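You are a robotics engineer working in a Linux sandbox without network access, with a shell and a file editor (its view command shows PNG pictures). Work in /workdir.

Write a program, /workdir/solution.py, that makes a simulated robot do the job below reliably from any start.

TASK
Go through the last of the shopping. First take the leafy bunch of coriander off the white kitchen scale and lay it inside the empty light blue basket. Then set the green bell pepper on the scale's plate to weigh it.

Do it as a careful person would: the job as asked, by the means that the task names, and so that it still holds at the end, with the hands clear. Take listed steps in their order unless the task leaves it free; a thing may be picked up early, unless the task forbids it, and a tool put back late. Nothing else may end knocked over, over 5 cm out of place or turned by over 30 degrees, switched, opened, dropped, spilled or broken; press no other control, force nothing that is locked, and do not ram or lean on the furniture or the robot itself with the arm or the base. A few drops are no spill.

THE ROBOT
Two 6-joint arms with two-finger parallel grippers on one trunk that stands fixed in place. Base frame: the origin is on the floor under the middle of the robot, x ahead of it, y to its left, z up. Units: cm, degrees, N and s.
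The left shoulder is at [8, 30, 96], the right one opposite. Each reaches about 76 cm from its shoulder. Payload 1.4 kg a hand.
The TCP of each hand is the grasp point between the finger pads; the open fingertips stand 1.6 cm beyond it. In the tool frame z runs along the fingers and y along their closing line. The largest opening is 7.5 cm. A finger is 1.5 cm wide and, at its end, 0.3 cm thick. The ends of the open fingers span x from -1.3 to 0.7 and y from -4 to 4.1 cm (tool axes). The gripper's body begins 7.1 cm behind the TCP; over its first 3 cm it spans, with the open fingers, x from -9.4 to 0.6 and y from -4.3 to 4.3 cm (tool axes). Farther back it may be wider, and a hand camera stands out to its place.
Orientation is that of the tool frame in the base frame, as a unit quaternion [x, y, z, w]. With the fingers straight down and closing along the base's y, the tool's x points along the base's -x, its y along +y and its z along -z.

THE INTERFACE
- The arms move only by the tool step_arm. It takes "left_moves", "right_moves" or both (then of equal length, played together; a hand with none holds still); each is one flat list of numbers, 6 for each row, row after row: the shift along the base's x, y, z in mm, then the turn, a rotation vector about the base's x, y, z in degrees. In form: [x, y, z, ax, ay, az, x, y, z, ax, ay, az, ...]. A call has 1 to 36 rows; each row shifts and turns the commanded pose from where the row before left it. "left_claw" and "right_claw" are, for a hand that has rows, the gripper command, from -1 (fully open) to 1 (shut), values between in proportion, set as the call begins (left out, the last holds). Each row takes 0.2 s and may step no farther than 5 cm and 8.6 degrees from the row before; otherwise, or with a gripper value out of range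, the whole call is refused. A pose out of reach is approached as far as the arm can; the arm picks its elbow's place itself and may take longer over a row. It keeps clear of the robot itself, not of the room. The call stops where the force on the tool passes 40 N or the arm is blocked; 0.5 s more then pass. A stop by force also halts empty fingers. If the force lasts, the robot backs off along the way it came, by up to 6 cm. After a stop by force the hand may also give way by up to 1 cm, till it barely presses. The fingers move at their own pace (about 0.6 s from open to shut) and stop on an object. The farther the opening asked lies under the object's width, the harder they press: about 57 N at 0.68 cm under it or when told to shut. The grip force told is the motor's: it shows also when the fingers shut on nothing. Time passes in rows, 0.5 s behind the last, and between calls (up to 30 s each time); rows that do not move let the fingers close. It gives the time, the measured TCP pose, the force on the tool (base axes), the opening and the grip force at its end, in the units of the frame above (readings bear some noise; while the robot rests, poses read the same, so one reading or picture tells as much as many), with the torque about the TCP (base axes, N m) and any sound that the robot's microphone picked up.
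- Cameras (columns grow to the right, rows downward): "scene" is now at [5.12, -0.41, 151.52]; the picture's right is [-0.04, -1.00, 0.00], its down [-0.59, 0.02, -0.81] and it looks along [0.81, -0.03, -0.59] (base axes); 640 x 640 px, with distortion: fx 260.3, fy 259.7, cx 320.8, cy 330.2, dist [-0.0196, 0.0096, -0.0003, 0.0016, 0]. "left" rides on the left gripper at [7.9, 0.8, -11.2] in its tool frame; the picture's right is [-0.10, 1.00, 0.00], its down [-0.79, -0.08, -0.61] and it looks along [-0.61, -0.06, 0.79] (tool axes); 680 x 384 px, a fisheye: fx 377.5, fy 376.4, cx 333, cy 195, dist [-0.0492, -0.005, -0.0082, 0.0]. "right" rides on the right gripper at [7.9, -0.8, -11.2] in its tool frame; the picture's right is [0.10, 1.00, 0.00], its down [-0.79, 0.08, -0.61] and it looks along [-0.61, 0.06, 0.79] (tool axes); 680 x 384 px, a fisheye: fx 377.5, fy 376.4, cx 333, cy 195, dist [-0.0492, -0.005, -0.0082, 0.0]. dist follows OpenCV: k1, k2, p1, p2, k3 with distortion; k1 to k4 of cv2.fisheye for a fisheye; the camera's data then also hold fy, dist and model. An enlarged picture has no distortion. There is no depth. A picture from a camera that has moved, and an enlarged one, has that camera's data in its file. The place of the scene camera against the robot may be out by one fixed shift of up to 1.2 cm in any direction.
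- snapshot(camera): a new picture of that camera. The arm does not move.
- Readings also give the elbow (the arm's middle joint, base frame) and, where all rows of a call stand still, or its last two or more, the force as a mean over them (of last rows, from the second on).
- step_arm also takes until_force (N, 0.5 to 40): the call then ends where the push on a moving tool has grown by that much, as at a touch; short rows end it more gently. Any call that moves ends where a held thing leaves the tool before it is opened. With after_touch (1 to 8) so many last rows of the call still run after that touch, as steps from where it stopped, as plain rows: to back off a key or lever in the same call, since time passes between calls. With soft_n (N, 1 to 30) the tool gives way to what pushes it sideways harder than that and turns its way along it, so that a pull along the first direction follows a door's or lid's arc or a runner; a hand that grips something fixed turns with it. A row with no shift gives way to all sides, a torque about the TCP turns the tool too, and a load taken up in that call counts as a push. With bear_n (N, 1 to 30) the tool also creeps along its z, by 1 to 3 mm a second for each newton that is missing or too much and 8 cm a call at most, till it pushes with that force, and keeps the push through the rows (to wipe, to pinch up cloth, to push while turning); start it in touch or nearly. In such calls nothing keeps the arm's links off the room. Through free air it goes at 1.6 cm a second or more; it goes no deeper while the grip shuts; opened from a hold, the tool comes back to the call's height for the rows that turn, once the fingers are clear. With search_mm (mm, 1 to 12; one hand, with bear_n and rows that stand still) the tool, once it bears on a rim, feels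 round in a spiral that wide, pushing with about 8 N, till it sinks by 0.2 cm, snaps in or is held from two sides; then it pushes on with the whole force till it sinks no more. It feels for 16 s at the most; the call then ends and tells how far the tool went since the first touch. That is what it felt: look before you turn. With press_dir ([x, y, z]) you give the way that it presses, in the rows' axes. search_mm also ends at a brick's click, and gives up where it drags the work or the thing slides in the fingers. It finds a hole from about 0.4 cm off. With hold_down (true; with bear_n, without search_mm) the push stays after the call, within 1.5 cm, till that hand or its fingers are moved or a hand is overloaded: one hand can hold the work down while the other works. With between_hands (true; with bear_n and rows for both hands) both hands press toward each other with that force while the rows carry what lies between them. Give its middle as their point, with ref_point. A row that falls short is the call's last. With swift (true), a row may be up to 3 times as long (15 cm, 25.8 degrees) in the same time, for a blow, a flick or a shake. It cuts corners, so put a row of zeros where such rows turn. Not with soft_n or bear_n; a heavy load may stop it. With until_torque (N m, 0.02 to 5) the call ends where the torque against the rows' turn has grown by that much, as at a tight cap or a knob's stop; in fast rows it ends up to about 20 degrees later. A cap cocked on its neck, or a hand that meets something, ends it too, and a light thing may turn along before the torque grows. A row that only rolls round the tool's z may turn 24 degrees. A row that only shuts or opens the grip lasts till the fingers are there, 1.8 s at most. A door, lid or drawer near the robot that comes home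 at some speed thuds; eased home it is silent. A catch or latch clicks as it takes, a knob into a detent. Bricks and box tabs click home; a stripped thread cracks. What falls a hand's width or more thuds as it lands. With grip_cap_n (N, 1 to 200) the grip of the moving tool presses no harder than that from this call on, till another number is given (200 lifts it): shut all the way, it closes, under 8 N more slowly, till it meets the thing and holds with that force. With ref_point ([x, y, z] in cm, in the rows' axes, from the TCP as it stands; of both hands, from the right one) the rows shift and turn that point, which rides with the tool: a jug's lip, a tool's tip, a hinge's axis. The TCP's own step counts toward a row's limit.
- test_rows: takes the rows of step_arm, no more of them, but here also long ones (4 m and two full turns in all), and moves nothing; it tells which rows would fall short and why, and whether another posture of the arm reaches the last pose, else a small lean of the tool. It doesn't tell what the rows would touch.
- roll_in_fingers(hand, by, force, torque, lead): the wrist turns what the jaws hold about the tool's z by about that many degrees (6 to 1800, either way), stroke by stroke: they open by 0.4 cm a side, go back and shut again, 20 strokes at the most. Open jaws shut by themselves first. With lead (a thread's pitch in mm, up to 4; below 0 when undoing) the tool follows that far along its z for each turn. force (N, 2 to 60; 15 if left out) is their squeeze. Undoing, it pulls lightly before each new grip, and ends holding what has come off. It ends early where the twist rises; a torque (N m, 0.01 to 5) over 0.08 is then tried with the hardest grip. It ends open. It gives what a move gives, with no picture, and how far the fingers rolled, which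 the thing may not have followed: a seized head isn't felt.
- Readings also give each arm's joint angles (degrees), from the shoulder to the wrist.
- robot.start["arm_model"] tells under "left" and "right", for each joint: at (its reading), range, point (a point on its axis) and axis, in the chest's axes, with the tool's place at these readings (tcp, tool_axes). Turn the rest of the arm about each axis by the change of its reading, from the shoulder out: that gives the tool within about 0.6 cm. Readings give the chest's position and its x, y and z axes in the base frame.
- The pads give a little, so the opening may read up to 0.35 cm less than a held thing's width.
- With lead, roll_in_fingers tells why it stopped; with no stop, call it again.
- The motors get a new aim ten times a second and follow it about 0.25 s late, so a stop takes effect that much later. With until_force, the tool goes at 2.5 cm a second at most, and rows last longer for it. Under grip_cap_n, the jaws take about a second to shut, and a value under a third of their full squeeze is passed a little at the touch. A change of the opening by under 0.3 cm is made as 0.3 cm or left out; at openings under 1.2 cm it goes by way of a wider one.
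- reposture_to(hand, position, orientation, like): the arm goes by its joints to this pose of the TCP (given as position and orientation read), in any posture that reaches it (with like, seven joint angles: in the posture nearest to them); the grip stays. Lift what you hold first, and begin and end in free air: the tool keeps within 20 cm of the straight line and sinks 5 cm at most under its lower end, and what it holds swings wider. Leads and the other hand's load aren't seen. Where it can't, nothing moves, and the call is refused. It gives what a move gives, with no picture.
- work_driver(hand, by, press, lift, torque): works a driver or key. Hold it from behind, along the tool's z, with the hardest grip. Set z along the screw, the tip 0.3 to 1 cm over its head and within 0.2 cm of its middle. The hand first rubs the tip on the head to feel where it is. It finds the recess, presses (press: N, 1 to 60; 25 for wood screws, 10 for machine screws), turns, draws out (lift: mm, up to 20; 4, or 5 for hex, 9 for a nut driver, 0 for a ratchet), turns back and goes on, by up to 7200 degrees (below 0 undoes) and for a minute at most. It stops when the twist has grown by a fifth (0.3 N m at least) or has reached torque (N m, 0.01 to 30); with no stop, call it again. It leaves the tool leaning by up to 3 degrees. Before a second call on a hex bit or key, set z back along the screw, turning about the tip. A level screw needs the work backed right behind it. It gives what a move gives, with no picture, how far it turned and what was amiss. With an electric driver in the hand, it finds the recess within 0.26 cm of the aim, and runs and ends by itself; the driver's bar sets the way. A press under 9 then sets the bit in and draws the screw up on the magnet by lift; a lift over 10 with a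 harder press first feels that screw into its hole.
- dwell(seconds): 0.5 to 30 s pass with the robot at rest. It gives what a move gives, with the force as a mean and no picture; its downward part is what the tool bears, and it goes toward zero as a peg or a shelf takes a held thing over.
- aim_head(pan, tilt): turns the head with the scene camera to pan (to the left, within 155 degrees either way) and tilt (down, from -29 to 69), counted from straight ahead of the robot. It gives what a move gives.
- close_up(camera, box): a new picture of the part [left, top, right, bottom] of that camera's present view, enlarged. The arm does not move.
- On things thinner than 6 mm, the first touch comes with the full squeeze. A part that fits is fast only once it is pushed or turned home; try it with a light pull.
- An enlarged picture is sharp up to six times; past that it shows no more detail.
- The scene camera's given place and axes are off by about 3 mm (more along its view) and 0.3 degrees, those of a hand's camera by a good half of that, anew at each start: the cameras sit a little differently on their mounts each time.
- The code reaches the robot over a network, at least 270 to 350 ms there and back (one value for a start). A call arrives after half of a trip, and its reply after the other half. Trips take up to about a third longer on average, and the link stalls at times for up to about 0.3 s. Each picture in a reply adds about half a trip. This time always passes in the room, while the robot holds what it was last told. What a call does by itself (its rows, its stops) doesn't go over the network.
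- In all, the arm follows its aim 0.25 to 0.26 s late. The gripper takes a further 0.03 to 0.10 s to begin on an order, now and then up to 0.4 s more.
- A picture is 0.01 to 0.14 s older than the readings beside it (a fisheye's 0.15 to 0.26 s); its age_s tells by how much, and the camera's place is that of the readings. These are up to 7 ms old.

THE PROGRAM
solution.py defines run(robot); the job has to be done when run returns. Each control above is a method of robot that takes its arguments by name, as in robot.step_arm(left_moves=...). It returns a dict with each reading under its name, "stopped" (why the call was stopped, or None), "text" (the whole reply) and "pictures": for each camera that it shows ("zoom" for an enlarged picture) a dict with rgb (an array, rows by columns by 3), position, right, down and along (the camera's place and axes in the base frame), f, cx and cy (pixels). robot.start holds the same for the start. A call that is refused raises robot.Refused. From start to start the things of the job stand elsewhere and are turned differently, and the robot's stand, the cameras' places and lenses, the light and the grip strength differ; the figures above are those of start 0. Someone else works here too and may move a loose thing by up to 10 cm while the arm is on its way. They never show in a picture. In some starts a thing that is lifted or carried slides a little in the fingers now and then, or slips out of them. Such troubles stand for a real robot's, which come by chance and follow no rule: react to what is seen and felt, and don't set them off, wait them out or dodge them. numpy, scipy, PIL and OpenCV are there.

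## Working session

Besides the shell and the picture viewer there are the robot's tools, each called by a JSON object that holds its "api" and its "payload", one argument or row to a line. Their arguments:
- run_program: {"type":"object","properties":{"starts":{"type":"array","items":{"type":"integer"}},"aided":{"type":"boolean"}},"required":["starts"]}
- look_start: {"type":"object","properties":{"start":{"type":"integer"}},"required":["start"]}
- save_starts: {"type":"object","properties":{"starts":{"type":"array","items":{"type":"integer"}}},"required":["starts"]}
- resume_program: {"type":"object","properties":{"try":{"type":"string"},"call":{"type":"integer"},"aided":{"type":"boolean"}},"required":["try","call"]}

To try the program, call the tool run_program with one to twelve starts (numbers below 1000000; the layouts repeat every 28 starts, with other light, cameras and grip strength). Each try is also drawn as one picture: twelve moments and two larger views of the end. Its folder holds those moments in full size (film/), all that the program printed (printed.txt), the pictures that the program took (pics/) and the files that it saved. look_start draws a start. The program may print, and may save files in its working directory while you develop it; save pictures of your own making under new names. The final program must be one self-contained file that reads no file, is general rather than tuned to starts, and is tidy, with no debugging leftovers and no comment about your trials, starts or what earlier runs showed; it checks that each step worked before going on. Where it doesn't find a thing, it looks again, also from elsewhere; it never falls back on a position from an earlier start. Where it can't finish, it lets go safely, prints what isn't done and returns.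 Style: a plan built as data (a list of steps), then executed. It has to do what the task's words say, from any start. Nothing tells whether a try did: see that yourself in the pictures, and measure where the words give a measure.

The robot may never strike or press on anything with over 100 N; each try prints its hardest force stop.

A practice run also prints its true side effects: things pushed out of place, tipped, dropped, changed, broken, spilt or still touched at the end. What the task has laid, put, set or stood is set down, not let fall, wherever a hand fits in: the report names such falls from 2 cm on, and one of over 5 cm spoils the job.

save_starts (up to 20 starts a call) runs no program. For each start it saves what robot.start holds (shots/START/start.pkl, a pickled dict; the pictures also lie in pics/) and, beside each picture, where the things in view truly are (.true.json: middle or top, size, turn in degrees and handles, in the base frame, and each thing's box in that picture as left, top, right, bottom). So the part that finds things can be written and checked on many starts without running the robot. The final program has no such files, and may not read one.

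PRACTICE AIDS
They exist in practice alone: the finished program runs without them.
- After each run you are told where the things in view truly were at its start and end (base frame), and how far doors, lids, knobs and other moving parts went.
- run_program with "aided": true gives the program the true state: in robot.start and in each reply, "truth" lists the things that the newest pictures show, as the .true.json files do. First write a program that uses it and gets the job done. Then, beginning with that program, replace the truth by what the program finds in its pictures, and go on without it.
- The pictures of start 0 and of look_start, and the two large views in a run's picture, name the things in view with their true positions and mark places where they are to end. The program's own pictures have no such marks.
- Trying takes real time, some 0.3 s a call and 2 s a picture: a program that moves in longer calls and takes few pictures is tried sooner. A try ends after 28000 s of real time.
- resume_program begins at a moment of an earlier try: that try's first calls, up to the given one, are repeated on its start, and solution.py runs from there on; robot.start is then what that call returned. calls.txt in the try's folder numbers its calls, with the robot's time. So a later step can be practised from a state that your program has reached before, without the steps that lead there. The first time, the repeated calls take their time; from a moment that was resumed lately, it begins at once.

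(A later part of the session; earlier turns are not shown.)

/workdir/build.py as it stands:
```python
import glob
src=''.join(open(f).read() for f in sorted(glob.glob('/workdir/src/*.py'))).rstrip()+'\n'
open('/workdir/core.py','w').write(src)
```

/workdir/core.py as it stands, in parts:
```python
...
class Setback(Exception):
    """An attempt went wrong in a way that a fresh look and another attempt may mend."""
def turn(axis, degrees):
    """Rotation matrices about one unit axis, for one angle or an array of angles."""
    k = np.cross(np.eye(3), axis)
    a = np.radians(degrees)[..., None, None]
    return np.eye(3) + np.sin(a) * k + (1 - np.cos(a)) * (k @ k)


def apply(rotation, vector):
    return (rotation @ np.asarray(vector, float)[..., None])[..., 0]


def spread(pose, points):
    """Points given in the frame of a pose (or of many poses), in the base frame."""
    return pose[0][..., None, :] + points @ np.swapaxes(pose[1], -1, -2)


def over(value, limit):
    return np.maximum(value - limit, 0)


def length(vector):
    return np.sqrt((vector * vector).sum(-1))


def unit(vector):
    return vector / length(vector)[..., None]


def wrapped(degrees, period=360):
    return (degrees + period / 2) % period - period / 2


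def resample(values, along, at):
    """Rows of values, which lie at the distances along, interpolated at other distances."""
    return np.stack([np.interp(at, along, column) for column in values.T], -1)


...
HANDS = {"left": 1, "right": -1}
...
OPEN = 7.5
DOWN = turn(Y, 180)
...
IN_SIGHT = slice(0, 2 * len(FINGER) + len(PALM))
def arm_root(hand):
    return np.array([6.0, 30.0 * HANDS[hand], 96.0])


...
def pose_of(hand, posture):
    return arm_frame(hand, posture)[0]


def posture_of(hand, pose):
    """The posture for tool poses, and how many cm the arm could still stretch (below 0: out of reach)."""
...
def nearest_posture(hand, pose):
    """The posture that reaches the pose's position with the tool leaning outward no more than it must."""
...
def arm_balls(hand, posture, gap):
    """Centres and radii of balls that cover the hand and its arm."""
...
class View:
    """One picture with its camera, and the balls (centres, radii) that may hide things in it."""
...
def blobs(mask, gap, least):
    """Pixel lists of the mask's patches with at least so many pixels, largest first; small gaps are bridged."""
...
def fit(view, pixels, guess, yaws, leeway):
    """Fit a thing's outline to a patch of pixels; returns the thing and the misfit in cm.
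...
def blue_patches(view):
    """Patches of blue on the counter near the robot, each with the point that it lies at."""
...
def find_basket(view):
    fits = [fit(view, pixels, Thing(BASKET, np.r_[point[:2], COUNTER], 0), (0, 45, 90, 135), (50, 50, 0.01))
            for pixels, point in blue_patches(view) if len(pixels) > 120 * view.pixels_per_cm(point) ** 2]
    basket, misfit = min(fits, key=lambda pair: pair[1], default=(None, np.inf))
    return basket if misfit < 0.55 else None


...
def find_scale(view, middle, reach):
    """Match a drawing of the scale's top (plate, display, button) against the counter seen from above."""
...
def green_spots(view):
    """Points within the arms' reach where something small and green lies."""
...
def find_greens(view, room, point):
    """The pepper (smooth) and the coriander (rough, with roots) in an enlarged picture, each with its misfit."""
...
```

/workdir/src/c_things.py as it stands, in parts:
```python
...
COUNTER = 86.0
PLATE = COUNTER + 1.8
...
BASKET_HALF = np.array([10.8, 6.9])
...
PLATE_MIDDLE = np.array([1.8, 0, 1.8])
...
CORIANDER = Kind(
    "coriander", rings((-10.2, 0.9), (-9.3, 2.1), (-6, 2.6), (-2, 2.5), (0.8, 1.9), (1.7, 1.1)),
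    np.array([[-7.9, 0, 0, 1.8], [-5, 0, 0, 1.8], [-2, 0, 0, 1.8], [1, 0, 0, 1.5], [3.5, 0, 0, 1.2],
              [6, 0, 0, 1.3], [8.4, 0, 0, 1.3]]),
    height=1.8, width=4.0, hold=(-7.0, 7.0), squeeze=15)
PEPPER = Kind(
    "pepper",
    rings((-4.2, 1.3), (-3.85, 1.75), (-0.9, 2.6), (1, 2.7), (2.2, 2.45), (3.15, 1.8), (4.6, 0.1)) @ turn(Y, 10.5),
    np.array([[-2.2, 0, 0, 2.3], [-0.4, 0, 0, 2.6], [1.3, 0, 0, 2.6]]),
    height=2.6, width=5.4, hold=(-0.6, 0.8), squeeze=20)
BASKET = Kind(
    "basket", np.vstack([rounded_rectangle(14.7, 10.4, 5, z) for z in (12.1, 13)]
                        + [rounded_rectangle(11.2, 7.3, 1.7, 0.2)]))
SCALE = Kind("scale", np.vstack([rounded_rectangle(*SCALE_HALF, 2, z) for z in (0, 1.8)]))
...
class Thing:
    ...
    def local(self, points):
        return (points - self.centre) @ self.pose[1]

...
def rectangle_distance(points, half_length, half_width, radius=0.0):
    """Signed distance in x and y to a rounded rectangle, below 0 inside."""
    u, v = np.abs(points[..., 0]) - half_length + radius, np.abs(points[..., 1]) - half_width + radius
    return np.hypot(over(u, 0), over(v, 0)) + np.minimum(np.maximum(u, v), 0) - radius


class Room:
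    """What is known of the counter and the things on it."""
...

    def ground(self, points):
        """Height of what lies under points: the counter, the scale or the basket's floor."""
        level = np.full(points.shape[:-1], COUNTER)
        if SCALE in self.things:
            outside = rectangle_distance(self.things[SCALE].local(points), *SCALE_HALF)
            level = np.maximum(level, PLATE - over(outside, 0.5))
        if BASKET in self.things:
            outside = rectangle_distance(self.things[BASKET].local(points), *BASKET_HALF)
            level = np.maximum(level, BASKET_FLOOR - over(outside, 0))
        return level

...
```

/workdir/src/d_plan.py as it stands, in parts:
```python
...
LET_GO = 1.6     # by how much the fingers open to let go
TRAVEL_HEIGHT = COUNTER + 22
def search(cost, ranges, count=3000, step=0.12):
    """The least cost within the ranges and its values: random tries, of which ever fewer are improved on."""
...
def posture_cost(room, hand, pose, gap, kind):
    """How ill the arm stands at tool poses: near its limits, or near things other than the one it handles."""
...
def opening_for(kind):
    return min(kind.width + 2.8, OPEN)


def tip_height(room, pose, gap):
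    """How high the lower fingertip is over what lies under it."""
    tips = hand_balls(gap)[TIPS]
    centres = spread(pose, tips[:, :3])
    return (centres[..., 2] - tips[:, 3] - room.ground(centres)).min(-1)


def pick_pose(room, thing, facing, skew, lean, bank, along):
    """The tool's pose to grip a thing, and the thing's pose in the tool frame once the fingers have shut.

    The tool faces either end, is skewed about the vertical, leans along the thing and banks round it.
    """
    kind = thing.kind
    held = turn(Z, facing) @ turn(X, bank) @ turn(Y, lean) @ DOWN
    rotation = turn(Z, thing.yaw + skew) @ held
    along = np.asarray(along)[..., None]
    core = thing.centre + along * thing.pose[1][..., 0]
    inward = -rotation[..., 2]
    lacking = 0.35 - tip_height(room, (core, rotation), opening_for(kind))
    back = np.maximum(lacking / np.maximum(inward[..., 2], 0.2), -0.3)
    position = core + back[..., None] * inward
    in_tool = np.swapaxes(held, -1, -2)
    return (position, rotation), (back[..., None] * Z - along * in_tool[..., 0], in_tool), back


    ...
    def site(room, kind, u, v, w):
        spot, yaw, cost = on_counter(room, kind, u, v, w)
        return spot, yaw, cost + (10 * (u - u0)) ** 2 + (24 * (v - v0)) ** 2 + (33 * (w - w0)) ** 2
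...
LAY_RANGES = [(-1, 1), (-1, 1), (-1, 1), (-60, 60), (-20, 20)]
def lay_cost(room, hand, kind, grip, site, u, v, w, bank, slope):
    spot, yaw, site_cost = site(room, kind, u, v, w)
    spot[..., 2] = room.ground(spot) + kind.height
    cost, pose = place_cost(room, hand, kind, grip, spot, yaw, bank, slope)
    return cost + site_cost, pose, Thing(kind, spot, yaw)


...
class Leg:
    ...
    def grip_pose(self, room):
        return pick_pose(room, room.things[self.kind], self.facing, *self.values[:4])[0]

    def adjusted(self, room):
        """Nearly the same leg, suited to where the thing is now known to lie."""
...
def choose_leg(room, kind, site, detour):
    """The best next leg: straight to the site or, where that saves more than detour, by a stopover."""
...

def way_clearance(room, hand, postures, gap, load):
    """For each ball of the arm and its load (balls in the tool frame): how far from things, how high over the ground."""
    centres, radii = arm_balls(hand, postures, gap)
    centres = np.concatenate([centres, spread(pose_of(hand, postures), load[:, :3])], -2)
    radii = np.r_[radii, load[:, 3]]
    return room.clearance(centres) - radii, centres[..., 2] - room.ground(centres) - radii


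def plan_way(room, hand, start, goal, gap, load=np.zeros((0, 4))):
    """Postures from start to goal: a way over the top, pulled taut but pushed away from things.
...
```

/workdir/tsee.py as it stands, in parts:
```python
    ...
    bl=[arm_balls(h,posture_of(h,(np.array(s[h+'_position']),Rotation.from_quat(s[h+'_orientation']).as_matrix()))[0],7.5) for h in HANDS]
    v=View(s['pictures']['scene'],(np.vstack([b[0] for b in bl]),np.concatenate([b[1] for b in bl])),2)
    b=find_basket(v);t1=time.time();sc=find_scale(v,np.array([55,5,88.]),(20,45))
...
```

View /workdir/view/a.png

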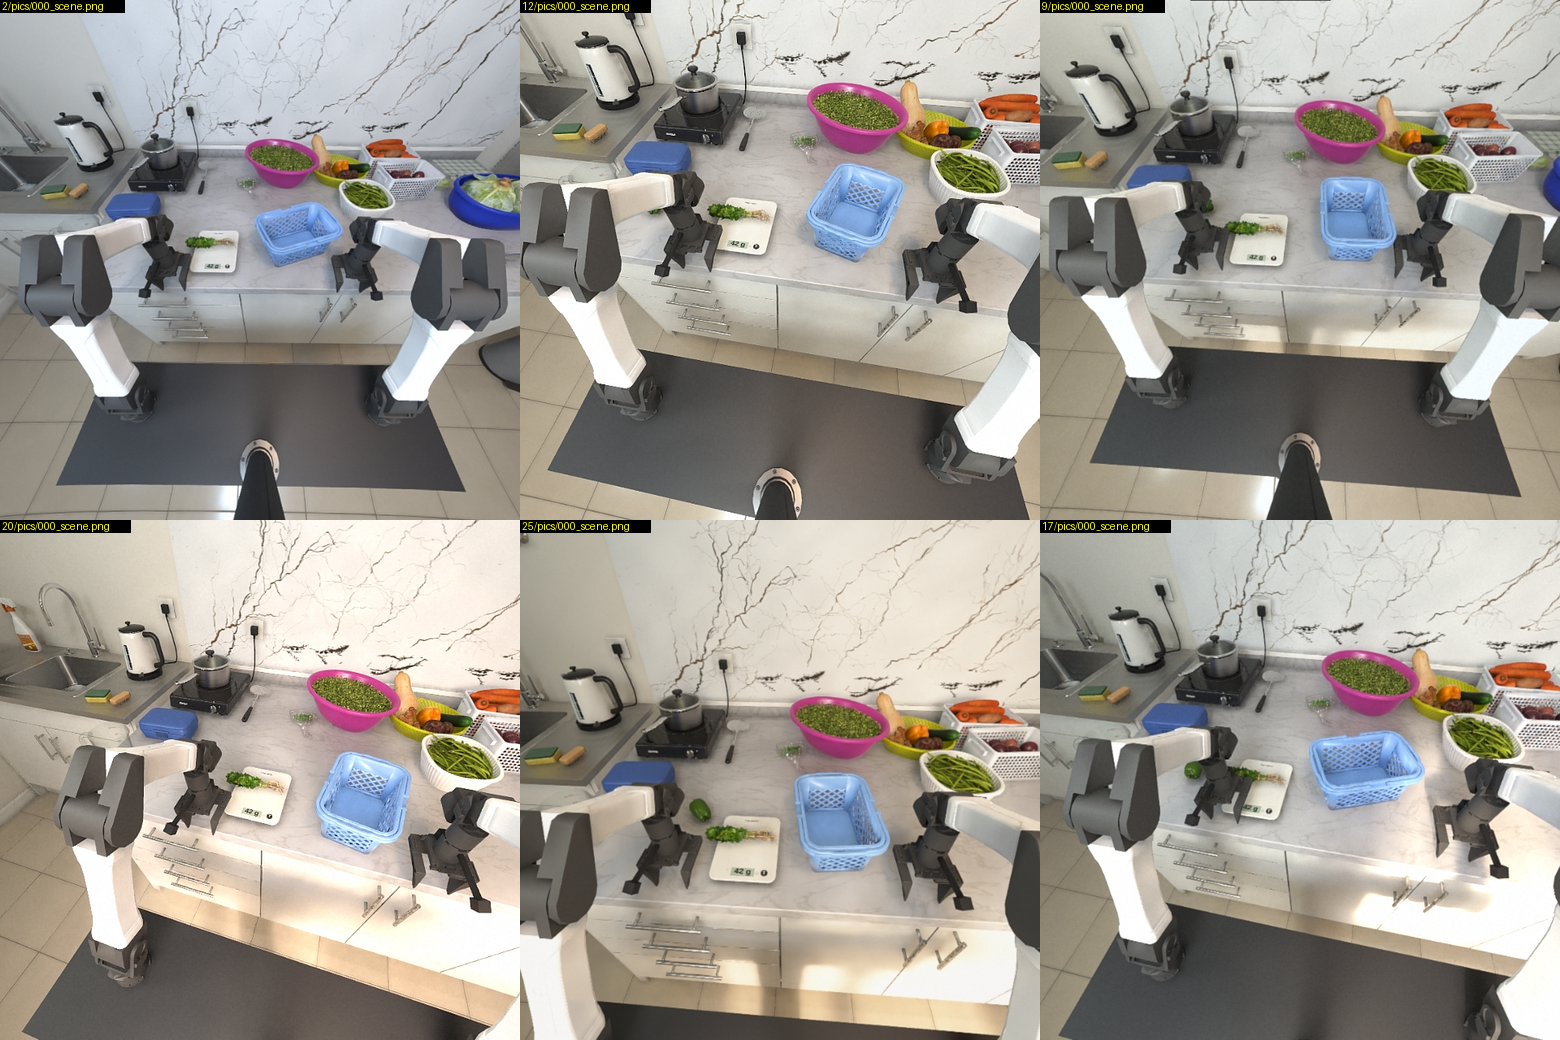

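```bash
cd /workdir; cat > src/f_robot.py <<'E'
# ---------------------------------------------------------------- moving and looking

class Arm:
    """One arm. Every move is reckoned from where the hand is read to be, which takes out its sag."""

    def __init__(self, robot, hand):
        self.robot, self.hand, self.reading = robot, hand, robot.start
        self.park = np.array([55.0 * HANDS[hand], -15, 85, 70, 0, 0])

    @property
    def pose(self):
        return (np.array(self.reading[f"{self.hand}_position"], float),
                Rotation.from_quat(self.reading[f"{self.hand}_orientation"]).as_matrix())

    @property
    def posture(self):
        return posture_of(self.hand, self.pose)[0]

    @property
    def gap(self):
        return float(self.reading[f"{self.hand}_finger_gap"])

    def balls(self):
        return arm_balls(self.hand, self.posture, self.gap)

    def step(self, rows, **options):
        self.reading = self.robot.step_arm(**{f"{self.hand}_moves": np.ravel(rows).tolist()}, **options)
        return self.reading["stopped"]

    def follow(self, postures, pace=3.0, **options):
        """Move through postures at up to pace cm a row, easing in and out; returns why it stopped early, if it did."""
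        def rows_of(way):
            positions, rotations = pose_of(self.hand, way)
            turns = Rotation.from_matrix(rotations[1:] @ np.swapaxes(rotations[:-1], -1, -2))
            return np.c_[10 * np.diff(positions, axis=0), np.degrees(turns.as_rotvec())]

        way = np.vstack([self.posture, postures])
        way = resample(way, np.arange(len(way)), np.linspace(0, len(way) - 1, 400))
        rows = rows_of(way)
        effort = np.r_[0, np.cumsum(np.maximum(length(rows[:, :3]) / 10, length(rows[:, 3:]) / 2.2) / pace + 1e-9)]
        count = int(np.ceil(effort[-1])) + 1
        shares = np.r_[0, np.cumsum(np.r_[0.5, np.ones(count - 2), 0.5])] / (count - 1)
        rows = rows_of(resample(way, effort, effort[-1] * shares))
        for first in range(0, len(rows), 36):
            if self.step(rows[first:first + 36], **options):
                return self.reading["stopped"]
        return None

    def line(self, pose):
        """Postures on the straight way to a pose."""
        position, rotation = self.pose
        twist = Rotation.from_matrix(pose[1] @ rotation.T).as_rotvec()
        return [nearest_posture(self.hand, (position + k * (pose[0] - position),
                                            Rotation.from_rotvec(k * twist).as_matrix() @ rotation))
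                for k in np.linspace(0, 1, 13)[1:]]

    def move(self, postures, pace=3.0):
        stopped = self.follow(postures, pace)
        if stopped:
            raise Setback(f"the {self.hand} hand was stopped: {stopped}")

    def slide(self, pose, pace=1.5):
        self.move(self.line(pose), pace)

    def settle(self, pose, pace=1.0):
        """Slide to a pose and make up for what the joints' friction holds back."""
        self.slide(pose, pace)
        for _ in range(2):
            if length(self.pose[0] - pose[0]) > 0.25:
                self.slide(pose, pace)

    def open(self, gap):
        self.step(np.zeros(12), **{f"{self.hand}_claw": float(np.clip(1 - 2 * gap / OPEN, -1, 1))})

    def shut(self, squeeze):
        self.step(np.zeros(48), **{f"{self.hand}_claw": 1.0}, grip_cap_n=squeeze)


class Eyes:
    """The head camera and the hands' cameras."""

    def __init__(self, robot, arms):
        self.robot, self.arms = robot, arms
        self.lens = robot.start["pictures"]["scene"]
        self.shift = np.zeros(3)

    def blockers(self):
        return tuple(np.concatenate(part) for part in zip(*(arm.balls() for arm in self.arms.values())))

    def head_view(self, picture):
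        return View({**picture, "position": picture["position"] + self.shift}, self.blockers(), 1.5)

    def wide(self, pan, tilt):
        self.robot.aim_head(pan=pan, tilt=tilt)
        return self.head_view(self.robot.snapshot(camera="scene")["pictures"]["scene"])

    def close(self, point, size):
        """An enlarged picture of so many cm round a point."""
        distance = np.hypot(*point[:2]) - np.hypot(*self.lens["position"][:2])
        height = self.lens["position"][2] - point[2]
        self.robot.aim_head(pan=float(np.degrees(np.arctan2(point[1], point[0]))),
                            tilt=float(min(np.degrees(np.arctan2(height, distance)), 68)))
        half = size / 2 * self.lens["f"] / np.hypot(distance, height)
        box = [int(self.lens[axis] + side * half) for side in (-1, 1) for axis in ("cx", "cy")]
        return self.head_view(self.robot.close_up(camera="scene", box=box)["pictures"]["zoom"])

    def hand_view(self, arm):
        centres, radii = arm.balls()
        picture = self.robot.snapshot(camera=arm.hand)["pictures"][arm.hand]
        return View(picture, (centres[IN_SIGHT], radii[IN_SIGHT]), 0.3)

    def spot(self, room, point):
        """The green things round a point: for each kind the best match, with its misfit."""
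        matches = sorted(find_greens(self.close(point, 34), room, point), key=lambda match: -match[1])
        return {thing.kind: (thing, misfit) for thing, misfit in matches if misfit < 0.42}

    def spot_basket(self, point):
        return find_basket(self.close(np.r_[point[:2], COUNTER + 7], 56))

    def spot_scale(self, point):
        return find_scale(self.close(np.r_[point[:2], PLATE], 56), point, (12, 12))

    def survey(self, wanted):
        """Find the things afresh; the head turns on until the scale, the basket and the wanted thing are found."""
        room, misfits = Room(), {}
        for pan, tilt in ((0, 48), (-30, 44), (30, 44), (0, 36)):
            view = self.wide(pan, tilt)
            if SCALE not in room.things:
                room.note(find_scale(view, np.array([57, 5, PLATE]), (24, 45)))
            for _, point in blue_patches(view):
                if BASKET not in room.things:
                    room.note(self.spot_basket(point))
            for point in green_spots(view):
                known = [kind for kind in misfits if room.things[kind].distance(point) < 2]
                if not known and len(misfits) < 2:
                    for kind, (thing, misfit) in self.spot(room, point).items():
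                        if misfit < misfits.get(kind, np.inf):
                            room.things[kind], misfits[kind] = thing, misfit
            if all(kind in room.things for kind in (SCALE, BASKET, wanted)):
                break
        return room

    def peer(self, arm, room, thing):
        """Where a hand's camera sees a thing that should lie about here; None if it does not show well."""
        view = self.hand_view(arm)
        outline = spread(thing.pose, thing.kind.outline)
        others = [other for kind, other in room.things.items() if kind.balls is not None and kind is not thing.kind]
        patches = []
        for pixels in blobs(view.green, 4, 150):
            rays = view.rays(pixels)
            miss = view.miss(rays, (outline, 0.5))
            mine = np.all([miss < 4] + [miss < view.miss(rays, other.balls()) for other in others], 0)
            if (miss < 0.5).mean() > 0.2 and mine.any():
                patches.append(pixels[mine])
        if not patches:
            return None
        seen, misfit = fit(view, np.vstack(patches), thing, [thing.yaw - 15, thing.yaw + 15], (3, 3, 0.3))
        return replace(seen, centre=np.r_[seen.centre[:2], thing.centre[2]]) if misfit < 0.5 else None


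E
cat > src/g_job.py <<'E'
# ---------------------------------------------------------------- the job

def lies_at(room, thing, site):
    """Whether a thing lies where the site wants it."""
    if site is in_basket:
        return rectangle_distance(room.things[BASKET].local(thing.balls()[0]), *BASKET_HALF).max() < 1.5
    return np.abs(room.things[SCALE].local(thing.centre) - PLATE_MIDDLE)[:2].max() < 4


def displaced(before, after, period=360):
    """By how many cm a thing is seen to have moved, counting its turn at a hand's width from its middle."""
    return length(after.centre - before.centre) + 8 * abs(np.radians(wrapped(after.yaw - before.yaw, period)))


class Job:
    def __init__(self, robot):
        self.arms = {hand: Arm(robot, hand) for hand in HANDS}
        self.eyes = Eyes(robot, self.arms)
        self.room = Room()

    def clear_view(self):
        """Raise both hands straight up, with the fingers drawn in, and swing them aside."""
        for arm in self.arms.values():
            arm.open(1.5)
            position, rotation = arm.pose
            arm.slide((np.r_[position[:2], max(position[2], TRAVEL_HEIGHT)], rotation))
            arm.move([arm.park])

    def way_to(self, arm, posture, load=np.zeros((0, 4))):
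        return plan_way(self.room, arm.hand, arm.posture, posture, arm.gap, load)[0]

    def withdraw(self, arm):
        arm.move(self.way_to(arm, arm.park))

    def take(self, arm, leg):
        """Come near a thing, look at it ever closer and grip it; returns its pose in the tool frame."""
        kind, room = leg.kind, self.room
        arm.open(opening_for(kind))
        arm.move(self.way_to(arm, look_posture(room, leg)))
        surveyed = room.things[kind]
        again = self.eyes.spot(room, surveyed.centre).get(kind)
        if again and displaced(surveyed, again[0]) > 2:
            raise Setback(f"the {kind.name} has been moved")
        for standoff in (5.5, 3, 0):
            seen = self.eyes.peer(arm, room, room.things[kind])
            if seen is None and room.things[kind] is surveyed or seen and displaced(room.things[kind], seen) > 4.5:
                raise Setback(f"the {kind.name} is not where it was")
            room.note(seen)
            leg = leg.adjusted(room)
            arm.settle(backed_off(leg.grip_pose(room), standoff))
        thing = room.things[kind]
        if again:
            self.recalibrate(thing.centre - again[0].centre, but=kind)
        arm.shut(kind.squeeze)
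        del room.things[kind]
        position, rotation = arm.pose
        held = turn(Z, leg.facing) @ turn(X, leg.values[2]) @ turn(Y, leg.values[1]) @ DOWN
        centre = (thing.centre - position) @ rotation
        along = leg.values[3]
        centre = centre + along * (thing.pose[1][:, 0] @ rotation)
        grip = (centre * [1, 0, 1] - along * held.T[:, 0], held.T)
        self.check_hold(arm, kind)
        arm.slide((position + 3 * Z, rotation), 1.0)
        self.check_hold(arm, kind)
        return grip

    def recalibrate(self, error, but):
        """Correct the head camera's place, and what it has found, by what a hand's camera saw."""
        error = np.clip(error, -2.5, 2.5) * [1, 1, 0]
        self.eyes.shift += error
        for kind, thing in self.room.things.items():
            if kind is not but:
                thing.centre = thing.centre + error

    @staticmethod
    def check_hold(arm, kind):
        if arm.gap < 0.25 * kind.width:
            raise Setback(f"the {kind.name} is not in the fingers")

    def put(self, arm, leg, grip):
        """Carry the held thing to its site, see that the site is still there, lower the thing and let go."""
        kind, room = leg.kind, self.room
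        load = np.c_[spread(grip, kind.balls[:, :3]), kind.balls[:, 3]]
        for _ in range(3):
            def cost(*values):
                return lay_cost(room, arm.hand, kind, grip, leg.site, *values)
            total, values = search(lambda *v: cost(*v)[0], LAY_RANGES)
            _, (position, rotation), laid = cost(*values)
            way = self.way_to(arm, nearest_posture(arm.hand, (position + 2 * Z, rotation)), load)
            heights = pose_of(arm.hand, way)[0][:, 2]
            top = max(np.flatnonzero(heights > heights.max() - 1.5)[-1], 1)
            arm.move(way[:top], 2.0)
            self.check_hold(arm, kind)
            if not self.site_moved(leg.site):
                break
        arm.move(way[top:], 1.5)
        self.check_hold(arm, kind)
        arm.follow(arm.line((position - 0.3 * Z, rotation)), 0.5, until_force=10)
        self.check_hold(arm, kind)
        arm.open(arm.gap + LET_GO)
        room.note(laid)
        arm.slide(backed_off(arm.pose, 3.5), 1.0)
        room.note(self.eyes.peer(arm, room, laid))

    def site_moved(self, site):
        kind = BASKET if site is in_basket else SCALE
        before = self.room.things[kind]
        after = (self.eyes.spot_basket if kind is BASKET else self.eyes.spot_scale)(before.centre)
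        if after is None or displaced(before, after, 180) < 1.5:
            return False
        self.room.note(after)
        return True

    def bring(self, kind, site):
        """Bring a thing to a site, looking afresh after every leg and every setback, until it is seen to lie there."""
        detour = 3
        for _ in range(7):
            last = self.room.things.get(kind)
            self.room = self.eyes.survey(kind)
            if kind not in self.room.things and last and site is in_basket and lies_at(self.room, last, site):
                return
            if kind not in self.room.things:
                raise Setback(f"the {kind.name} is not to be seen")
            if lies_at(self.room, self.room.things[kind], site):
                return
            leg = choose_leg(self.room, kind, site, detour)
            arm = self.arms[leg.hand]
            try:
                self.put(arm, leg, self.take(arm, leg))
                detour += 4
            except Setback as setback:
                print(f"Trying again: {setback}.")
                arm.open(opening_for(kind))
            self.withdraw(arm)
        raise Setback("too many attempts")


PLAN = [
    ("raise the hands out of the head camera's way", Job.clear_view, ()),
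    ("lay the coriander in the basket", Job.bring, (CORIANDER, in_basket)),
    ("set the pepper on the scale's plate", Job.bring, (PEPPER, on_plate)),
]


def run(robot):
    job = Job(robot)
    for number, (name, action, arguments) in enumerate(PLAN):
        try:
            action(job, *arguments)
        except (Setback, robot.Refused) as trouble:
            print(f"Stopped: {trouble}. Not done: {'; '.join(step[0] for step in PLAN[number:])}.")
            return
        print(f"Done: {name}.")
E
python3 - <<'E'
p='/workdir/src/c_things.py';s=open(p).read()
s=s.replace('''    def ground(self''','''    def note(self, thing):
        if thing is not None:
            self.things[thing.kind] = thing

    def ground(self''')
open(p,'w').write(s)
p='/workdir/src/d_plan.py';s=open(p).read()
s=s.replace('''def way_clearance''','''def backed_off(pose, distance):
    """A pose drawn back between the fingers' own line and straight up, square to their closing line."""
    position, rotation = pose
    up = unit(Z - rotation[2, 1] * rotation[:, 1])
    return position + distance * unit(up - rotation[:, 2]), rotation


def look_posture(room, leg):
    """A posture near the grip's from which the hand's camera sees all of the thing's green part."""
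    thing, rotation = room.things[leg.kind], leg.grip_pose(room)[1]
    middle = thing.point(thing.kind.outline.mean(0))
    outward = unit((middle - arm_root(leg.hand)) * [1, 1, 0])

    def pose(lean, *shift):
        leaning = turn(np.cross(outward, Z), lean) @ rotation
        return middle - apply(leaning, np.stack(shift, -1) + [-3, 0, 10]), leaning

    def cost(lean, *shift):
        position, leaning = pose(lean, *shift)
        low = tip_height(room, (position, leaning), OPEN)
        return (posture_cost(room, leg.hand, (position, leaning), OPEN, None) + (lean / 10) ** 2
                + (length(np.stack(shift, -1)) / 3) ** 2 + over(2 * thing.kind.height + 2, low) ** 2)

    return nearest_posture(leg.hand, pose(*search(cost, [(-30, 30), (-8, 3), (-8, 8), (-3, 8)], 700)[1]))


def way_clearance''')
open(p,'w').write(s)
E
python3 build.py
cat > solution.py <<'E'
import sys; sys.path.insert(0,'/workdir')
import dev
def run(robot):
    dev.run(robot)
E
cat > dev.py <<'E'
import numpy as np, pickle, time, functools
import core as C
from core import *
np.set_printoptions(precision=2,suppress=True,linewidth=200)
NAMES={'coriander':'coriander bunch','pepper':'green pepper','basket':'blue basket','scale':'kitchen scale'}
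LOG=open('log.txt','w');STATE={'n':0,'T':{},'t':0};DATA=[]
def log(*a): print('%3d %5.1f'%(STATE['n'],STATE['t']),*a,file=LOG,flush=True)
class Proxy:
    def __init__(s,r): s._r=r;s.start=r.start;s.Refused=r.Refused
    def __getattr__(s,name):
        f=getattr(s._r,name)
        def g(**k):
            r=f(**k);STATE['n']+=1;STATE['t']=r.get('t',STATE['t'])
            if r.get('pictures'): STATE['T']={t['name']:t for t in r.get('truth',[])}
            if name=='step_arm':
                h='left' if 'left_moves' in k else 'right'
                o={a:b for a,b in k.items() if 'moves' not in a}
                extra=[(a,b) for a,b in r.items() if 'reach' in a or 'sound' in a]
                log('   ',h,len(k[h+'_moves'])//6,o or '','->',np.array(r[h+'_position']),'gap',r[h+'_finger_gap'],'F',np.array(r[h+'_wrist_force']),r['stopped'] or '',extra or '')
            return r
        return g
def true(kind):
    t=STATE['T'].get(NAMES[kind.name])
    return t and Thing(kind,np.array(t['centre'],float),t['yaw']+(90 if kind is SCALE else 0))
def show(th):
    if th is None: return 'None'
    s='%s %s %.0f'%(th.kind.name,th.centre,th.yaw);t=true(th.kind)
    if t: s+=' ERR %s %.1f'%((th.centre-t.centre)[:2 if th.kind in(BASKET,SCALE) else 3],wrapped(th.yaw-t.yaw,180 if th.kind is BASKET else 360))
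    return s
def hook(owner,name,after):
    f=getattr(owner,name)
    @functools.wraps(f)
    def g(*a,**k):
        t0=time.time();r=f(*a,**k);after(r,time.time()-t0,*a,**k);return r
    setattr(owner,name,g)
hook(Eyes,'spot',lambda r,dt,*a:log('spot',[(show(t),round(m,2)) for t,m in r.values()]))
hook(Eyes,'spot_basket',lambda r,dt,*a:log('basket',show(r)))
hook(Eyes,'spot_scale',lambda r,dt,*a:log('scale',show(r)))
hook(Eyes,'survey',lambda r,dt,*a:log('SURVEY',[show(t) for t in r.things.values()]))
hook(Eyes,'peer',lambda r,dt,s,arm,room,thing,*a,**k:log('peer',show(r),'misfit %.2f'%STATE.get('misfit',-1)))
hook(C,'fit',lambda r,dt,*a,**k:STATE.update(misfit=r[1]))
hook(C,'choose_leg',lambda r,dt,*a,**k:log('LEG',r.hand,r.site.__name__,'%.1f'%r.cost,r.facing,r.values,'%.0fs'%dt))
hook(C,'plan_way',lambda r,dt,*a,**k:log('way clearance %.1f'%r[1]))
hook(Arm,'settle',lambda r,dt,s,pose,*a:log('settled',s.pose[0]-pose[0],'%.1f deg'%np.degrees(Rotation.from_matrix(s.pose[1]@pose[1].T).magnitude()),s.posture))
def after_take(grip,dt,job,arm,leg,*a):
    STATE['held']=(arm,leg.kind,grip);held(job)
def held(job):
    arm,kind,grip=STATE['held']
    if 'truth' not in job.eyes.robot.start: return
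    job.eyes.robot.snapshot(camera=arm.hand);t=STATE['T'].get(NAMES[kind.name]);p,R=arm.pose
    if t: log('HELD est-true',p+R@grip[0]-t['centre'],'axis est',R@grip[1][:,0],'yaw est %.1f'%np.degrees(np.arctan2(*(R@grip[1][:,0])[1::-1])),'true',t['yaw'],'tilt',t.get('tilt'))
hook(Job,'take',after_take)
hook(Job,'site_moved',lambda r,dt,job,*a:held(job))
def run(robot):
    _print=print
    C.print=lambda *a:(log('PRINT',*a),_print(*a))
    C.run(Proxy(robot))
E
python3 -c "import core"
```

```text
(no output)
```

{"api": "run_program", "payload": {
  "starts": [3,0],
  "aided": true
}}

```text
start 3: the program crashed; ended at 80 s after 38 calls; force stops 0; side effects: none; picture: runs/006_start3/film.png
truly, at the start (base frame, cm): coriander bunch middle [50.0, -10.4, 89.5], turned -90.0 degrees; green pepper middle [43.6, 12.8, 88.6], turned 135.0 degrees; kitchen scale pan top [49.8, -12.9, 87.8], turned -90.0 degrees; kitchen scale tare button middle [39.4, -18.4, 87.9], slid to -0.0 (shut 0.0, open 0.2); kitchen scale middle [48.0, -12.9, 86.9], turned -90.0 degrees; top left unit drawer middle [53.8, 38.5, 73.5], slid to 0.0 (shut 0.0, open 47.5); left basket handle middle [34.8, -50.2, 98.6], turned to -0.0 degrees (shut 0.0, open 100.0); blue basket middle [45.0, -52.1, 92.5], turned -11.0 degrees; right basket handle middle [55.2, -54.0, 98.6], turned to -0.0 degrees (shut 0.0, open 100.0); second left unit drawer middle [53.8, 38.5, 60.1], slid to 0.0 (shut 0.0, open 47.5); green bean middle [67.7, -46.7, 94.5], turned -103.0 degrees; green bean middle [73.2, -39.7, 93.3], turned -158.0 degrees; green bean middle [72.3, -42.9, 93.7], turned -132.0 degrees; green bean middle [69.7, -50.2, 93.9], turned -37.0 degrees; green bean middle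 [73.1, -42.9, 93.9], turned -137.0 degrees; green bean middle [72.0, -45.5, 94.3], turned -146.0 degrees
truly, at the end (base frame, cm): coriander bunch middle [44.7, -52.7, 88.1], turned 171.0 degrees; blue basket top [45.1, -51.5, 86.4], turned -11.0 degrees; green pepper middle [43.6, 12.8, 88.6], turned 135.0 degrees; kitchen scale pan top [49.8, -12.9, 87.8], turned -90.0 degrees; blue basket middle [45.1, -51.5, 92.5], turned -11.0 degrees; left basket handle middle [34.9, -49.6, 98.6], turned to -0.0 degrees (shut 0.0, open 100.0); right basket handle middle [55.3, -53.5, 98.6], turned to -0.0 degrees (shut 0.0, open 100.0); green bean middle [68.2, -47.7, 93.3], turned -99.0 degrees; green bean middle [67.7, -46.7, 94.5], turned -103.0 degrees; green bean middle [67.7, -44.7, 93.5], turned -107.0 degrees; green bean middle [69.7, -50.2, 93.9], turned -37.0 degrees; green bean middle [69.6, -47.5, 92.3], turned -100.0 degrees; green bean middle [70.6, -51.8, 93.8], turned -115.0 degrees; green bean middle [70.9, -49.7, 91.9], turned -96.0 degrees; green bean middle [72.1, -51.6, 94.2], turned -122.0 degrees; green bean middle [72.4, -53.3, 93.9], turned -135.0 degrees
truly, parts that move: kitchen scale tare button slides from 0 (shut) to 2 (open) mm: -0 at the start, -0 to -0 on the way, -0 at the end; top left unit drawer slides from 0 (shut) to 475 (open) mm: 0 at the start, 0 to 0 on the way, 0 at the end; left basket handle turns from 0 (shut) to 100 (open) degrees: -0 at the start, -0 to -0 on the way, -0 at the end; right basket handle turns from 0 (shut) to 100 (open) degrees: -0 at the start, -0 to -0 on the way, -0 at the end; second left unit drawer slides from 0 (shut) to 475 (open) mm: 0 at the start, 0 to 0 on the way, 0 at the end
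Done: raise the hands out of the head camera's way.
Traceback (most recent call last):
  File "solution.py", line 4, in run
    dev.run(robot)
    ~~~~~~~^^^^^^^
  File "/workdir/dev.py", line 57, in run
    C.run(Proxy(robot))
    ~~~~~^^^^^^^^^^^^^^
  File "/workdir/core.py", line 1070, in run
    action(job, *arguments)
    ~~~~~~^^^^^^^^^^^^^^^^^
  File "/workdir/core.py", line 1050, in bring
    self.put(arm, leg, self.take(arm, leg))
    ~~~~~~~~^^^^^^^^^^^^^^^^^^^^^^^^^^^^^^^
  File "/workdir/core.py", line 1024, in put
    room.note(self.eyes.peer(arm, room, laid))
              ~~~~~~~~~~~~~~^^^^^^^^^^^^^^^^^
  File "/workdir/dev.py", line 34, in g
    t0=time.time();r=f(*a,**k);after(r,time.time()-t0,*a,**k);return r
                     ~^^^^^^^^
  File "/workdir/core.py", line 912, in peer
    miss = view.miss(rays, (outline, 0.5))
  File "/workdir/core.py", line 617, in miss
    aside = (centres ** 2).sum(-1) - over(rays @ centres.T, 0) ** 2
                                          ~~~~~^~~~~~~~~~~
ValueError: matmul: Input operand 1 has a mismatch in its core dimension 0, with gufunc signature (n?,k),(k,m?)->(n?,m?) (size 96 is different from 3)

start 0: the program crashed; ended at 84 s after 41 calls; force stops 0; side effects: none; picture: runs/006_start0/film.png
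truly, at the start (base frame, cm): coriander bunch middle [55.0, -1.6, 89.5], turned -90.0 degrees; green pepper middle [62.7, 29.2, 88.6], turned 37.0 degrees; kitchen scale pan top [54.8, -4.1, 87.8], turned -90.0 degrees; kitchen scale tare button middle [44.4, -9.6, 87.9], slid to -0.0 (shut 0.0, open 0.2); right basket handle middle [55.9, -30.2, 98.6], turned to -0.0 degrees (shut 0.0, open 100.0); top left unit drawer middle [58.8, 43.5, 73.5], slid to 0.0 (shut 0.0, open 47.5); blue basket middle [56.1, -40.6, 92.5], turned 91.0 degrees; kitchen scale middle [53.0, -4.1, 86.9], turned -90.0 degrees; left basket handle middle [56.3, -51.0, 98.6], turned to -0.0 degrees (shut 0.0, open 100.0); second left unit drawer middle [58.8, 43.5, 60.1], slid to 0.0 (shut 0.0, open 47.5); measuring jug middle [53.0, 72.0, 93.2], turned 110.0 degrees; right middle cupboard door middle [38.9, -46.3, 48.5], turned to 0.0 degrees (shut 0.0, open 108.0); green bean middle [72.7, -41.7, 94.5], turned -103.0 degrees
truly, at the end (base frame, cm): coriander bunch middle [57.8, -39.9, 88.1], turned -98.0 degrees; blue basket top [56.1, -40.6, 86.4], turned 91.0 degrees; green pepper middle [62.7, 29.2, 88.6], turned 37.0 degrees; kitchen scale pan top [54.8, -4.1, 87.8], turned -90.0 degrees; blue basket middle [56.1, -40.6, 92.5], turned 91.0 degrees; left basket handle middle [56.3, -51.0, 98.6], turned to -0.0 degrees (shut 0.0, open 100.0); right basket handle middle [55.9, -30.2, 98.6], turned to -0.0 degrees (shut 0.0, open 100.0); green bean middle [72.7, -41.7, 94.5], turned -103.0 degrees; green bean middle [75.6, -46.8, 93.8], turned -115.0 degrees; green bean middle [77.6, -40.5, 94.9], turned -38.0 degrees; green bean middle [77.0, -40.5, 94.3], turned -146.0 degrees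; green bean middle [77.1, -41.4, 93.9], turned -149.0 degrees; green bean middle [77.2, -41.1, 93.6], turned -130.0 degrees; green bean middle [77.3, -42.9, 93.8], turned -144.0 degrees; green bean middle [77.3, -37.9, 93.7], turned -132.0 degrees; green bean middle [77.1, -46.6, 94.2], turned -122.0 degrees
truly, parts that move: kitchen scale tare button slides from 0 (shut) to 2 (open) mm: -0 at the start, -0 to -0 on the way, -0 at the end; right basket handle turns from 0 (shut) to 100 (open) degrees: -0 at the start, -0 to -0 on the way, -0 at the end; top left unit drawer slides from 0 (shut) to 475 (open) mm: 0 at the start, 0 to 0 on the way, 0 at the end; left basket handle turns from 0 (shut) to 100 (open) degrees: -0 at the start, -0 to -0 on the way, -0 at the end; second left unit drawer slides from 0 (shut) to 475 (open) mm: 0 at the start, 0 to 0 on the way, 0 at the end; right middle cupboard door turns from 0 (shut) to 108 (open) degrees: 0 at the start, 0 to 0 on the way, 0 at the end
Done: raise the hands out of the head camera's way.
Traceback (most recent call last):
  File "solution.py", line 4, in run
    dev.run(robot)
    ~~~~~~~^^^^^^^
  File "/workdir/dev.py", line 57, in run
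    C.run(Proxy(robot))
    ~~~~~^^^^^^^^^^^^^^
  File "/workdir/core.py", line 1070, in run
    action(job, *arguments)
    ~~~~~~^^^^^^^^^^^^^^^^^
  File "/workdir/core.py", line 1050, in bring
    self.put(arm, leg, self.take(arm, leg))
    ~~~~~~~~^^^^^^^^^^^^^^^^^^^^^^^^^^^^^^^
  File "/workdir/core.py", line 1024, in put
    room.note(self.eyes.peer(arm, room, laid))
              ~~~~~~~~~~~~~~^^^^^^^^^^^^^^^^^
  File "/workdir/dev.py", line 34, in g
    t0=time.time();r=f(*a,**k);after(r,time.time()-t0,*a,**k);return r
                     ~^^^^^^^^
  File "/workdir/core.py", line 912, in peer
    miss = view.miss(rays, (outline, 0.5))
  File "/workdir/core.py", line 617, in miss
    aside = (centres ** 2).sum(-1) - over(rays @ centres.T, 0) ** 2
                                          ~~~~~^~~~~~~~~~~
ValueError: matmul: Input operand 1 has a mismatch in its core dimension 0, with gufunc signature (n?,k),(k,m?)->(n?,m?) (size 96 is different from 3)
```

```bash
cd /workdir; cat runs/006_start3/log.txt runs/006_start0/log.txt; ls runs/006_start0/pics | grep png; wc -l src/*
```

```text
  1   1.5     left 2 {'left_claw': 0.6} -> [39.84 29.83 88.54] gap 1.54 F [ 0.1 -0.2  0.2]  
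  2   5.2     left 14  -> [ 39.74  29.9  107.41] gap 1.54 F [-2.7 -0.3 -5.4]  
  3   8.5     left 12  -> [ 22.38  53.08 114.81] gap 1.54 F [-0.8 -0.2 -1.6]  
  4  10.1     right 2 {'right_claw': 0.6} -> [ 39.83 -29.97  88.51] gap 1.54 F [-0.1 -0.6  0.2]  
  5  13.8     right 14  -> [ 39.88 -30.04 107.5 ] gap 1.54 F [-3.1  0.4 -5.1]  
  6  17.1     right 12  -> [ 22.2  -53.1  114.76] gap 1.54 F [ 2.  -1.5  2.9]  
  6  17.1 PRINT Done: raise the hands out of the head camera's way.
 10  22.3 basket basket [ 46.7  -53.45  86.  ] -10 ERR [ 1.7  -1.35] 1.4
 12  24.9 spot [('coriander [ 51.92 -10.9   89.6 ] 271 ERR [ 1.92 -0.5   0.1 ] 1.4', np.float64(0.12))]
 14  27.5 spot [('pepper [45.37 13.19 88.6 ] 135 ERR [1.77 0.39 0.  ] -0.2', np.float64(0.07))]
 14  27.5 SURVEY ['scale [ 49.67 -13.    86.  ] 0', 'basket [ 46.7  -53.45  86.  ] -10 ERR [ 1.7  -1.35] 1.4', 'coriander [ 51.92 -10.9   89.6 ] 271 ERR [ 1.92 -0.5   0.1 ] 1.4', 'pepper [45.37 13.19 88.6 ] 135 ERR [1.77 0.39 0.  ] -0.2']
 14  27.5 LEG right in_basket 2.2 180 [ 1.44 -2.37 -5.33  0.62  0.06 -0.45  0.48  8.9  -0.69] 4s
 15  33.8     right 2 {'right_claw': -0.8133333333333332} -> [ 22.1  -53.04 114.7 ] gap 6.78 F [ 1.4 -1.6  3.3]  
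 15  33.8 way clearance 6.3
 16  40.3     right 24  -> [ 49.65 -10.97  99.06] gap 6.78 F [-4.2 -2.2 -1.1]  
 18  42.0 spot [('coriander [ 51.86 -11.06  89.6 ] 270 ERR [ 1.86 -0.66  0.1 ] 0.1', np.float64(0.11))]
 19  42.0 peer coriander [ 49.95 -10.34  89.6 ] 272 ERR [-0.05  0.06  0.1 ] 1.5 misfit 0.21
 20  45.7     right 5  -> [ 49.57 -10.85  95.65] gap 6.78 F [ 2.2 -0.2  1.7]  
 20  45.7 settled [0.08 0.01 0.13] 2.4 deg [ 28.67  49.1   39.93  83.83  -0.49 -64.04]
 21  45.7 peer coriander [ 49.84 -10.32  89.6 ] 271 ERR [-0.16  0.08  0.1 ] 0.6 misfit 0.22
 22  48.3     right 4  -> [ 49.54 -10.45  93.11] gap 6.78 F [3.7 2.  2.5]  
 22  48.3 settled [-0.02 -0.06  0.07] 0.6 deg [ 28.68  50.94  42.26  81.2    0.48 -61.95]
 23  48.3 peer coriander [ 49.81 -10.35  89.6 ] 271 ERR [-0.19  0.05  0.1 ] 0.5 misfit 0.23
 24  51.1     right 5  -> [ 49.81 -10.07  89.69] gap 6.78 F [-0.1 -0.3  2.4]  
 25  52.4     right 2  -> [ 49.79 -10.03  89.72] gap 6.78 F [ 0.4 -0.6  1.5]  
 26  53.7     right 2  -> [ 49.77 -10.02  89.79] gap 6.78 F [-3.5 -3.3 -1.6]  
 26  53.7 settled [ 0.   -0.03 -0.27] 0.2 deg [ 28.82  50.06  51.38  72.39   1.   -62.1 ]
 27  58.4     right 8 {'right_claw': 1.0, 'grip_cap_n': 15} -> [49.61 -9.89 89.71] gap 3.72 F [5.5 2.7 1.5]  
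 28  60.2     right 5  -> [49.7  -9.87 93.28] gap 3.72 F [-6.8 -3.  -2.9]  
 29  60.2 HELD est-true [-0.28  0.07  0.05] axis est [ 0.01 -1.   -0.02] yaw est -89.2 true -88.0 tilt 2
 29  60.2 way clearance 1.7
 30  67.4     right 23  -> [ 49.8  -48.81 103.75] gap 3.72 F [4.6 0.1 2.5]  
 32  69.1 basket None
 33  69.1 HELD est-true [-0.21 -0.39  0.39] axis est [-0.95 -0.29 -0.09] yaw est -163.0 true -161.0 tilt 21
 34  73.9     right 13  -> [ 44.94 -53.7   91.15] gap 3.72 F [-3.2  1.5 -0.3]  
 35  76.2     right 7 {'until_force': 10} -> [ 44.89 -53.62  88.33] gap 3.72 F [-1.1  1.5  1.2]  
 36  77.6     right 2 {'right_claw': -0.41866666666666674} -> [ 44.89 -53.73  88.41] gap 5.3 F [-2.4  1.2  0.5]  
 37  79.5     right 5  -> [ 44.74 -53.36  91.44] gap 5.32 F [-7.7  3.2 -3.8]  
  1   1.5     left 2 {'left_claw': 0.6} -> [39.88 30.11 88.49] gap 1.56 F [ 0.3  0.3 -0.2]  
  2   5.4     left 15  -> [ 39.94  30.21 107.4 ] gap 1.56 F [-0.8 -0.2 -2.6]  
  3   8.7     left 12  -> [ 22.12  52.75 114.93] gap 1.56 F [0.5 2.1 4.8]  
  4  10.3     right 2 {'right_claw': 0.6} -> [ 30.55 -29.99  88.41] gap 1.44 F [ 0.5 -0.1  0.2]  
  5  14.2     right 15  -> [ 30.62 -29.99 107.65] gap 1.44 F [-0.7 -0.1 -1.5]  
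  6  17.4     right 11  -> [ 22.11 -52.93 114.  ] gap 1.44 F [-0.4  0.8 -4.2]  
  6  17.4 PRINT Done: raise the hands out of the head camera's way.
 10  22.0 basket basket [ 55.36 -40.48  86.  ] 90 ERR [-0.74  0.12] -0.7
 12  24.6 spot [('coriander [54.48 -2.22 89.6 ] 271 ERR [-0.52 -0.62  0.1 ] 1.5', np.float64(0.13))]
 14  27.2 spot [('pepper [61.75 28.77 88.6 ] 38 ERR [-0.95 -0.43 -0.  ] 0.5', np.float64(0.07))]
 14  27.2 SURVEY ['scale [52.33 -4.   86.  ] 0', 'basket [ 55.36 -40.48  86.  ] 90 ERR [-0.74  0.12] -0.7', 'coriander [54.48 -2.22 89.6 ] 271 ERR [-0.52 -0.62  0.1 ] 1.5', 'pepper [61.75 28.77 88.6 ] 38 ERR [-0.95 -0.43 -0.  ] 0.5']
 14  27.2 LEG right in_basket 4.3 0 [ 5.75  7.63  9.2  -0.17  0.05 -0.51  0.49  6.85 -1.81] 3s
 15  33.1     right 2 {'right_claw': -0.8133333333333332} -> [ 22.11 -52.94 114.12] gap 6.76 F [1.8 0.4 0.3]  
 15  33.1 way clearance 5.0
 16  39.9     right 25  -> [ 51.5    0.78 100.05] gap 6.76 F [-8.4 -4.9 -3.7]  
 18  41.5 spot [('coriander [54.63 -2.28 89.6 ] 272 ERR [-0.37 -0.68  0.1 ] 2.4', np.float64(0.15))]
 19  41.5 peer coriander [54.93 -2.21 89.6 ] 272 ERR [-0.07 -0.61  0.1 ] 2.3 misfit 0.13
 20  46.0     right 8  -> [53.37 -2.64 95.76] gap 6.76 F [-6.  -2.2 -1.6]  
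 21  47.5     right 3  -> [53.9  -2.96 96.15] gap 6.76 F [0.8 0.2 1. ]  
 22  49.0     right 3  -> [53.65 -3.07 94.85] gap 6.76 F [-6.8 -2.6 -3.2]  
 22  49.0 settled [-0.13 -0.09 -1.02] 0.5 deg [ 24.68  57.66  27.94  82.23   1.23 106.58]
 23  49.0 peer coriander [55.14 -2.27 89.6 ] 270 ERR [ 0.14 -0.67  0.1 ] 0.1 misfit 0.14
 24  51.5     right 3  -> [54.62 -2.93 94.29] gap 6.76 F [1.5 1.1 0. ]  
 25  53.0     right 3  -> [54.34 -3.13 92.49] gap 6.76 F [9.2 4.9 1.8]  
 26  54.3     right 2  -> [54.58 -3.05 93.34] gap 6.76 F [4.  1.8 0.9]  
 26  54.3 settled [ 0.11 -0.02 -0.07] 0.1 deg [ 23.98  61.61  23.98  82.61   2.34 107.21]
 27  54.3 peer coriander [55.32 -2.34 89.6 ] 275 ERR [ 0.32 -0.74  0.1 ] 4.5 misfit 0.19
 28  57.0     right 4  -> [55.4  -3.37 91.37] gap 6.76 F [3.6 0.8 0.7]  
 29  58.3     right 2  -> [55.16 -3.2  90.43] gap 6.76 F [5.  1.8 1.3]  
 29  58.3 settled [-0.03 -0.04 -0.07] 0.3 deg [ 24.83  59.13  34.98  73.52  -1.9  105.81]
 30  63.7     right 8 {'right_claw': 1.0, 'grip_cap_n': 15} -> [55.06 -3.23 90.19] gap 2.93 F [2.6 0.9 0.8]  
 31  65.6     right 5  -> [55.01 -3.3  92.25] gap 2.93 F [7.6 3.4 0.6]  
 32  65.6 HELD est-true [ 0.02 -0.85  0.11] axis est [ 0.15 -0.99  0.01] yaw est -81.3 true -89.0 tilt 1
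 32  65.6 way clearance 1.4
 33  72.6     right 21  -> [ 61.14 -36.36 104.9 ] gap 2.93 F [-5.8  1.6 -4. ]  
 35  74.3 basket basket [ 56.13 -40.73  86.  ] 91 ERR [ 0.03 -0.13] 0.2
 36  74.3 HELD est-true [ 0.03 -0.58 -0.21] axis est [-0.07 -0.99  0.07] yaw est -94.3 true -101.0 tilt 19
 37  78.9     right 12  -> [ 57.72 -41.13  92.29] gap 2.93 F [ 6.7 -1.4  2.7]  
 38  80.4     right 8 {'until_force': 10} -> [ 57.61 -41.1   92.03] gap 2.93 F [-5.1  1.  -0.9] stopped in row 3 (right hand): the force on the tool changed by as much as was asked; the commanded pose now lies on the row's line, as far along as the tool got 
 39  81.9     right 2 {'right_claw': -0.20799999999999996} -> [ 57.72 -41.1   92.17] gap 4.52 F [-6.9  1.9 -2.3]  
 40  83.8     right 5  -> [ 56.93 -41.05  94.52] gap 4.52 F [-6.4  2.6 -3.5]  
000_left.png
000_right.png
000_scene.png
010_scene.png
012_zoom.png
015_zoom.png
017_zoom.png
023_zoom.png
024_right.png
029_right.png
034_right.png
041_right.png
045_zoom.png
046_right.png
052_right.png
   57 src/a_head.py
   98 src/b_arm.py
  120 src/c_things.py
  285 src/d_plan.py
  201 src/e_see.py
  160 src/f_robot.py
  153 src/g_job.py
 1074 total
```

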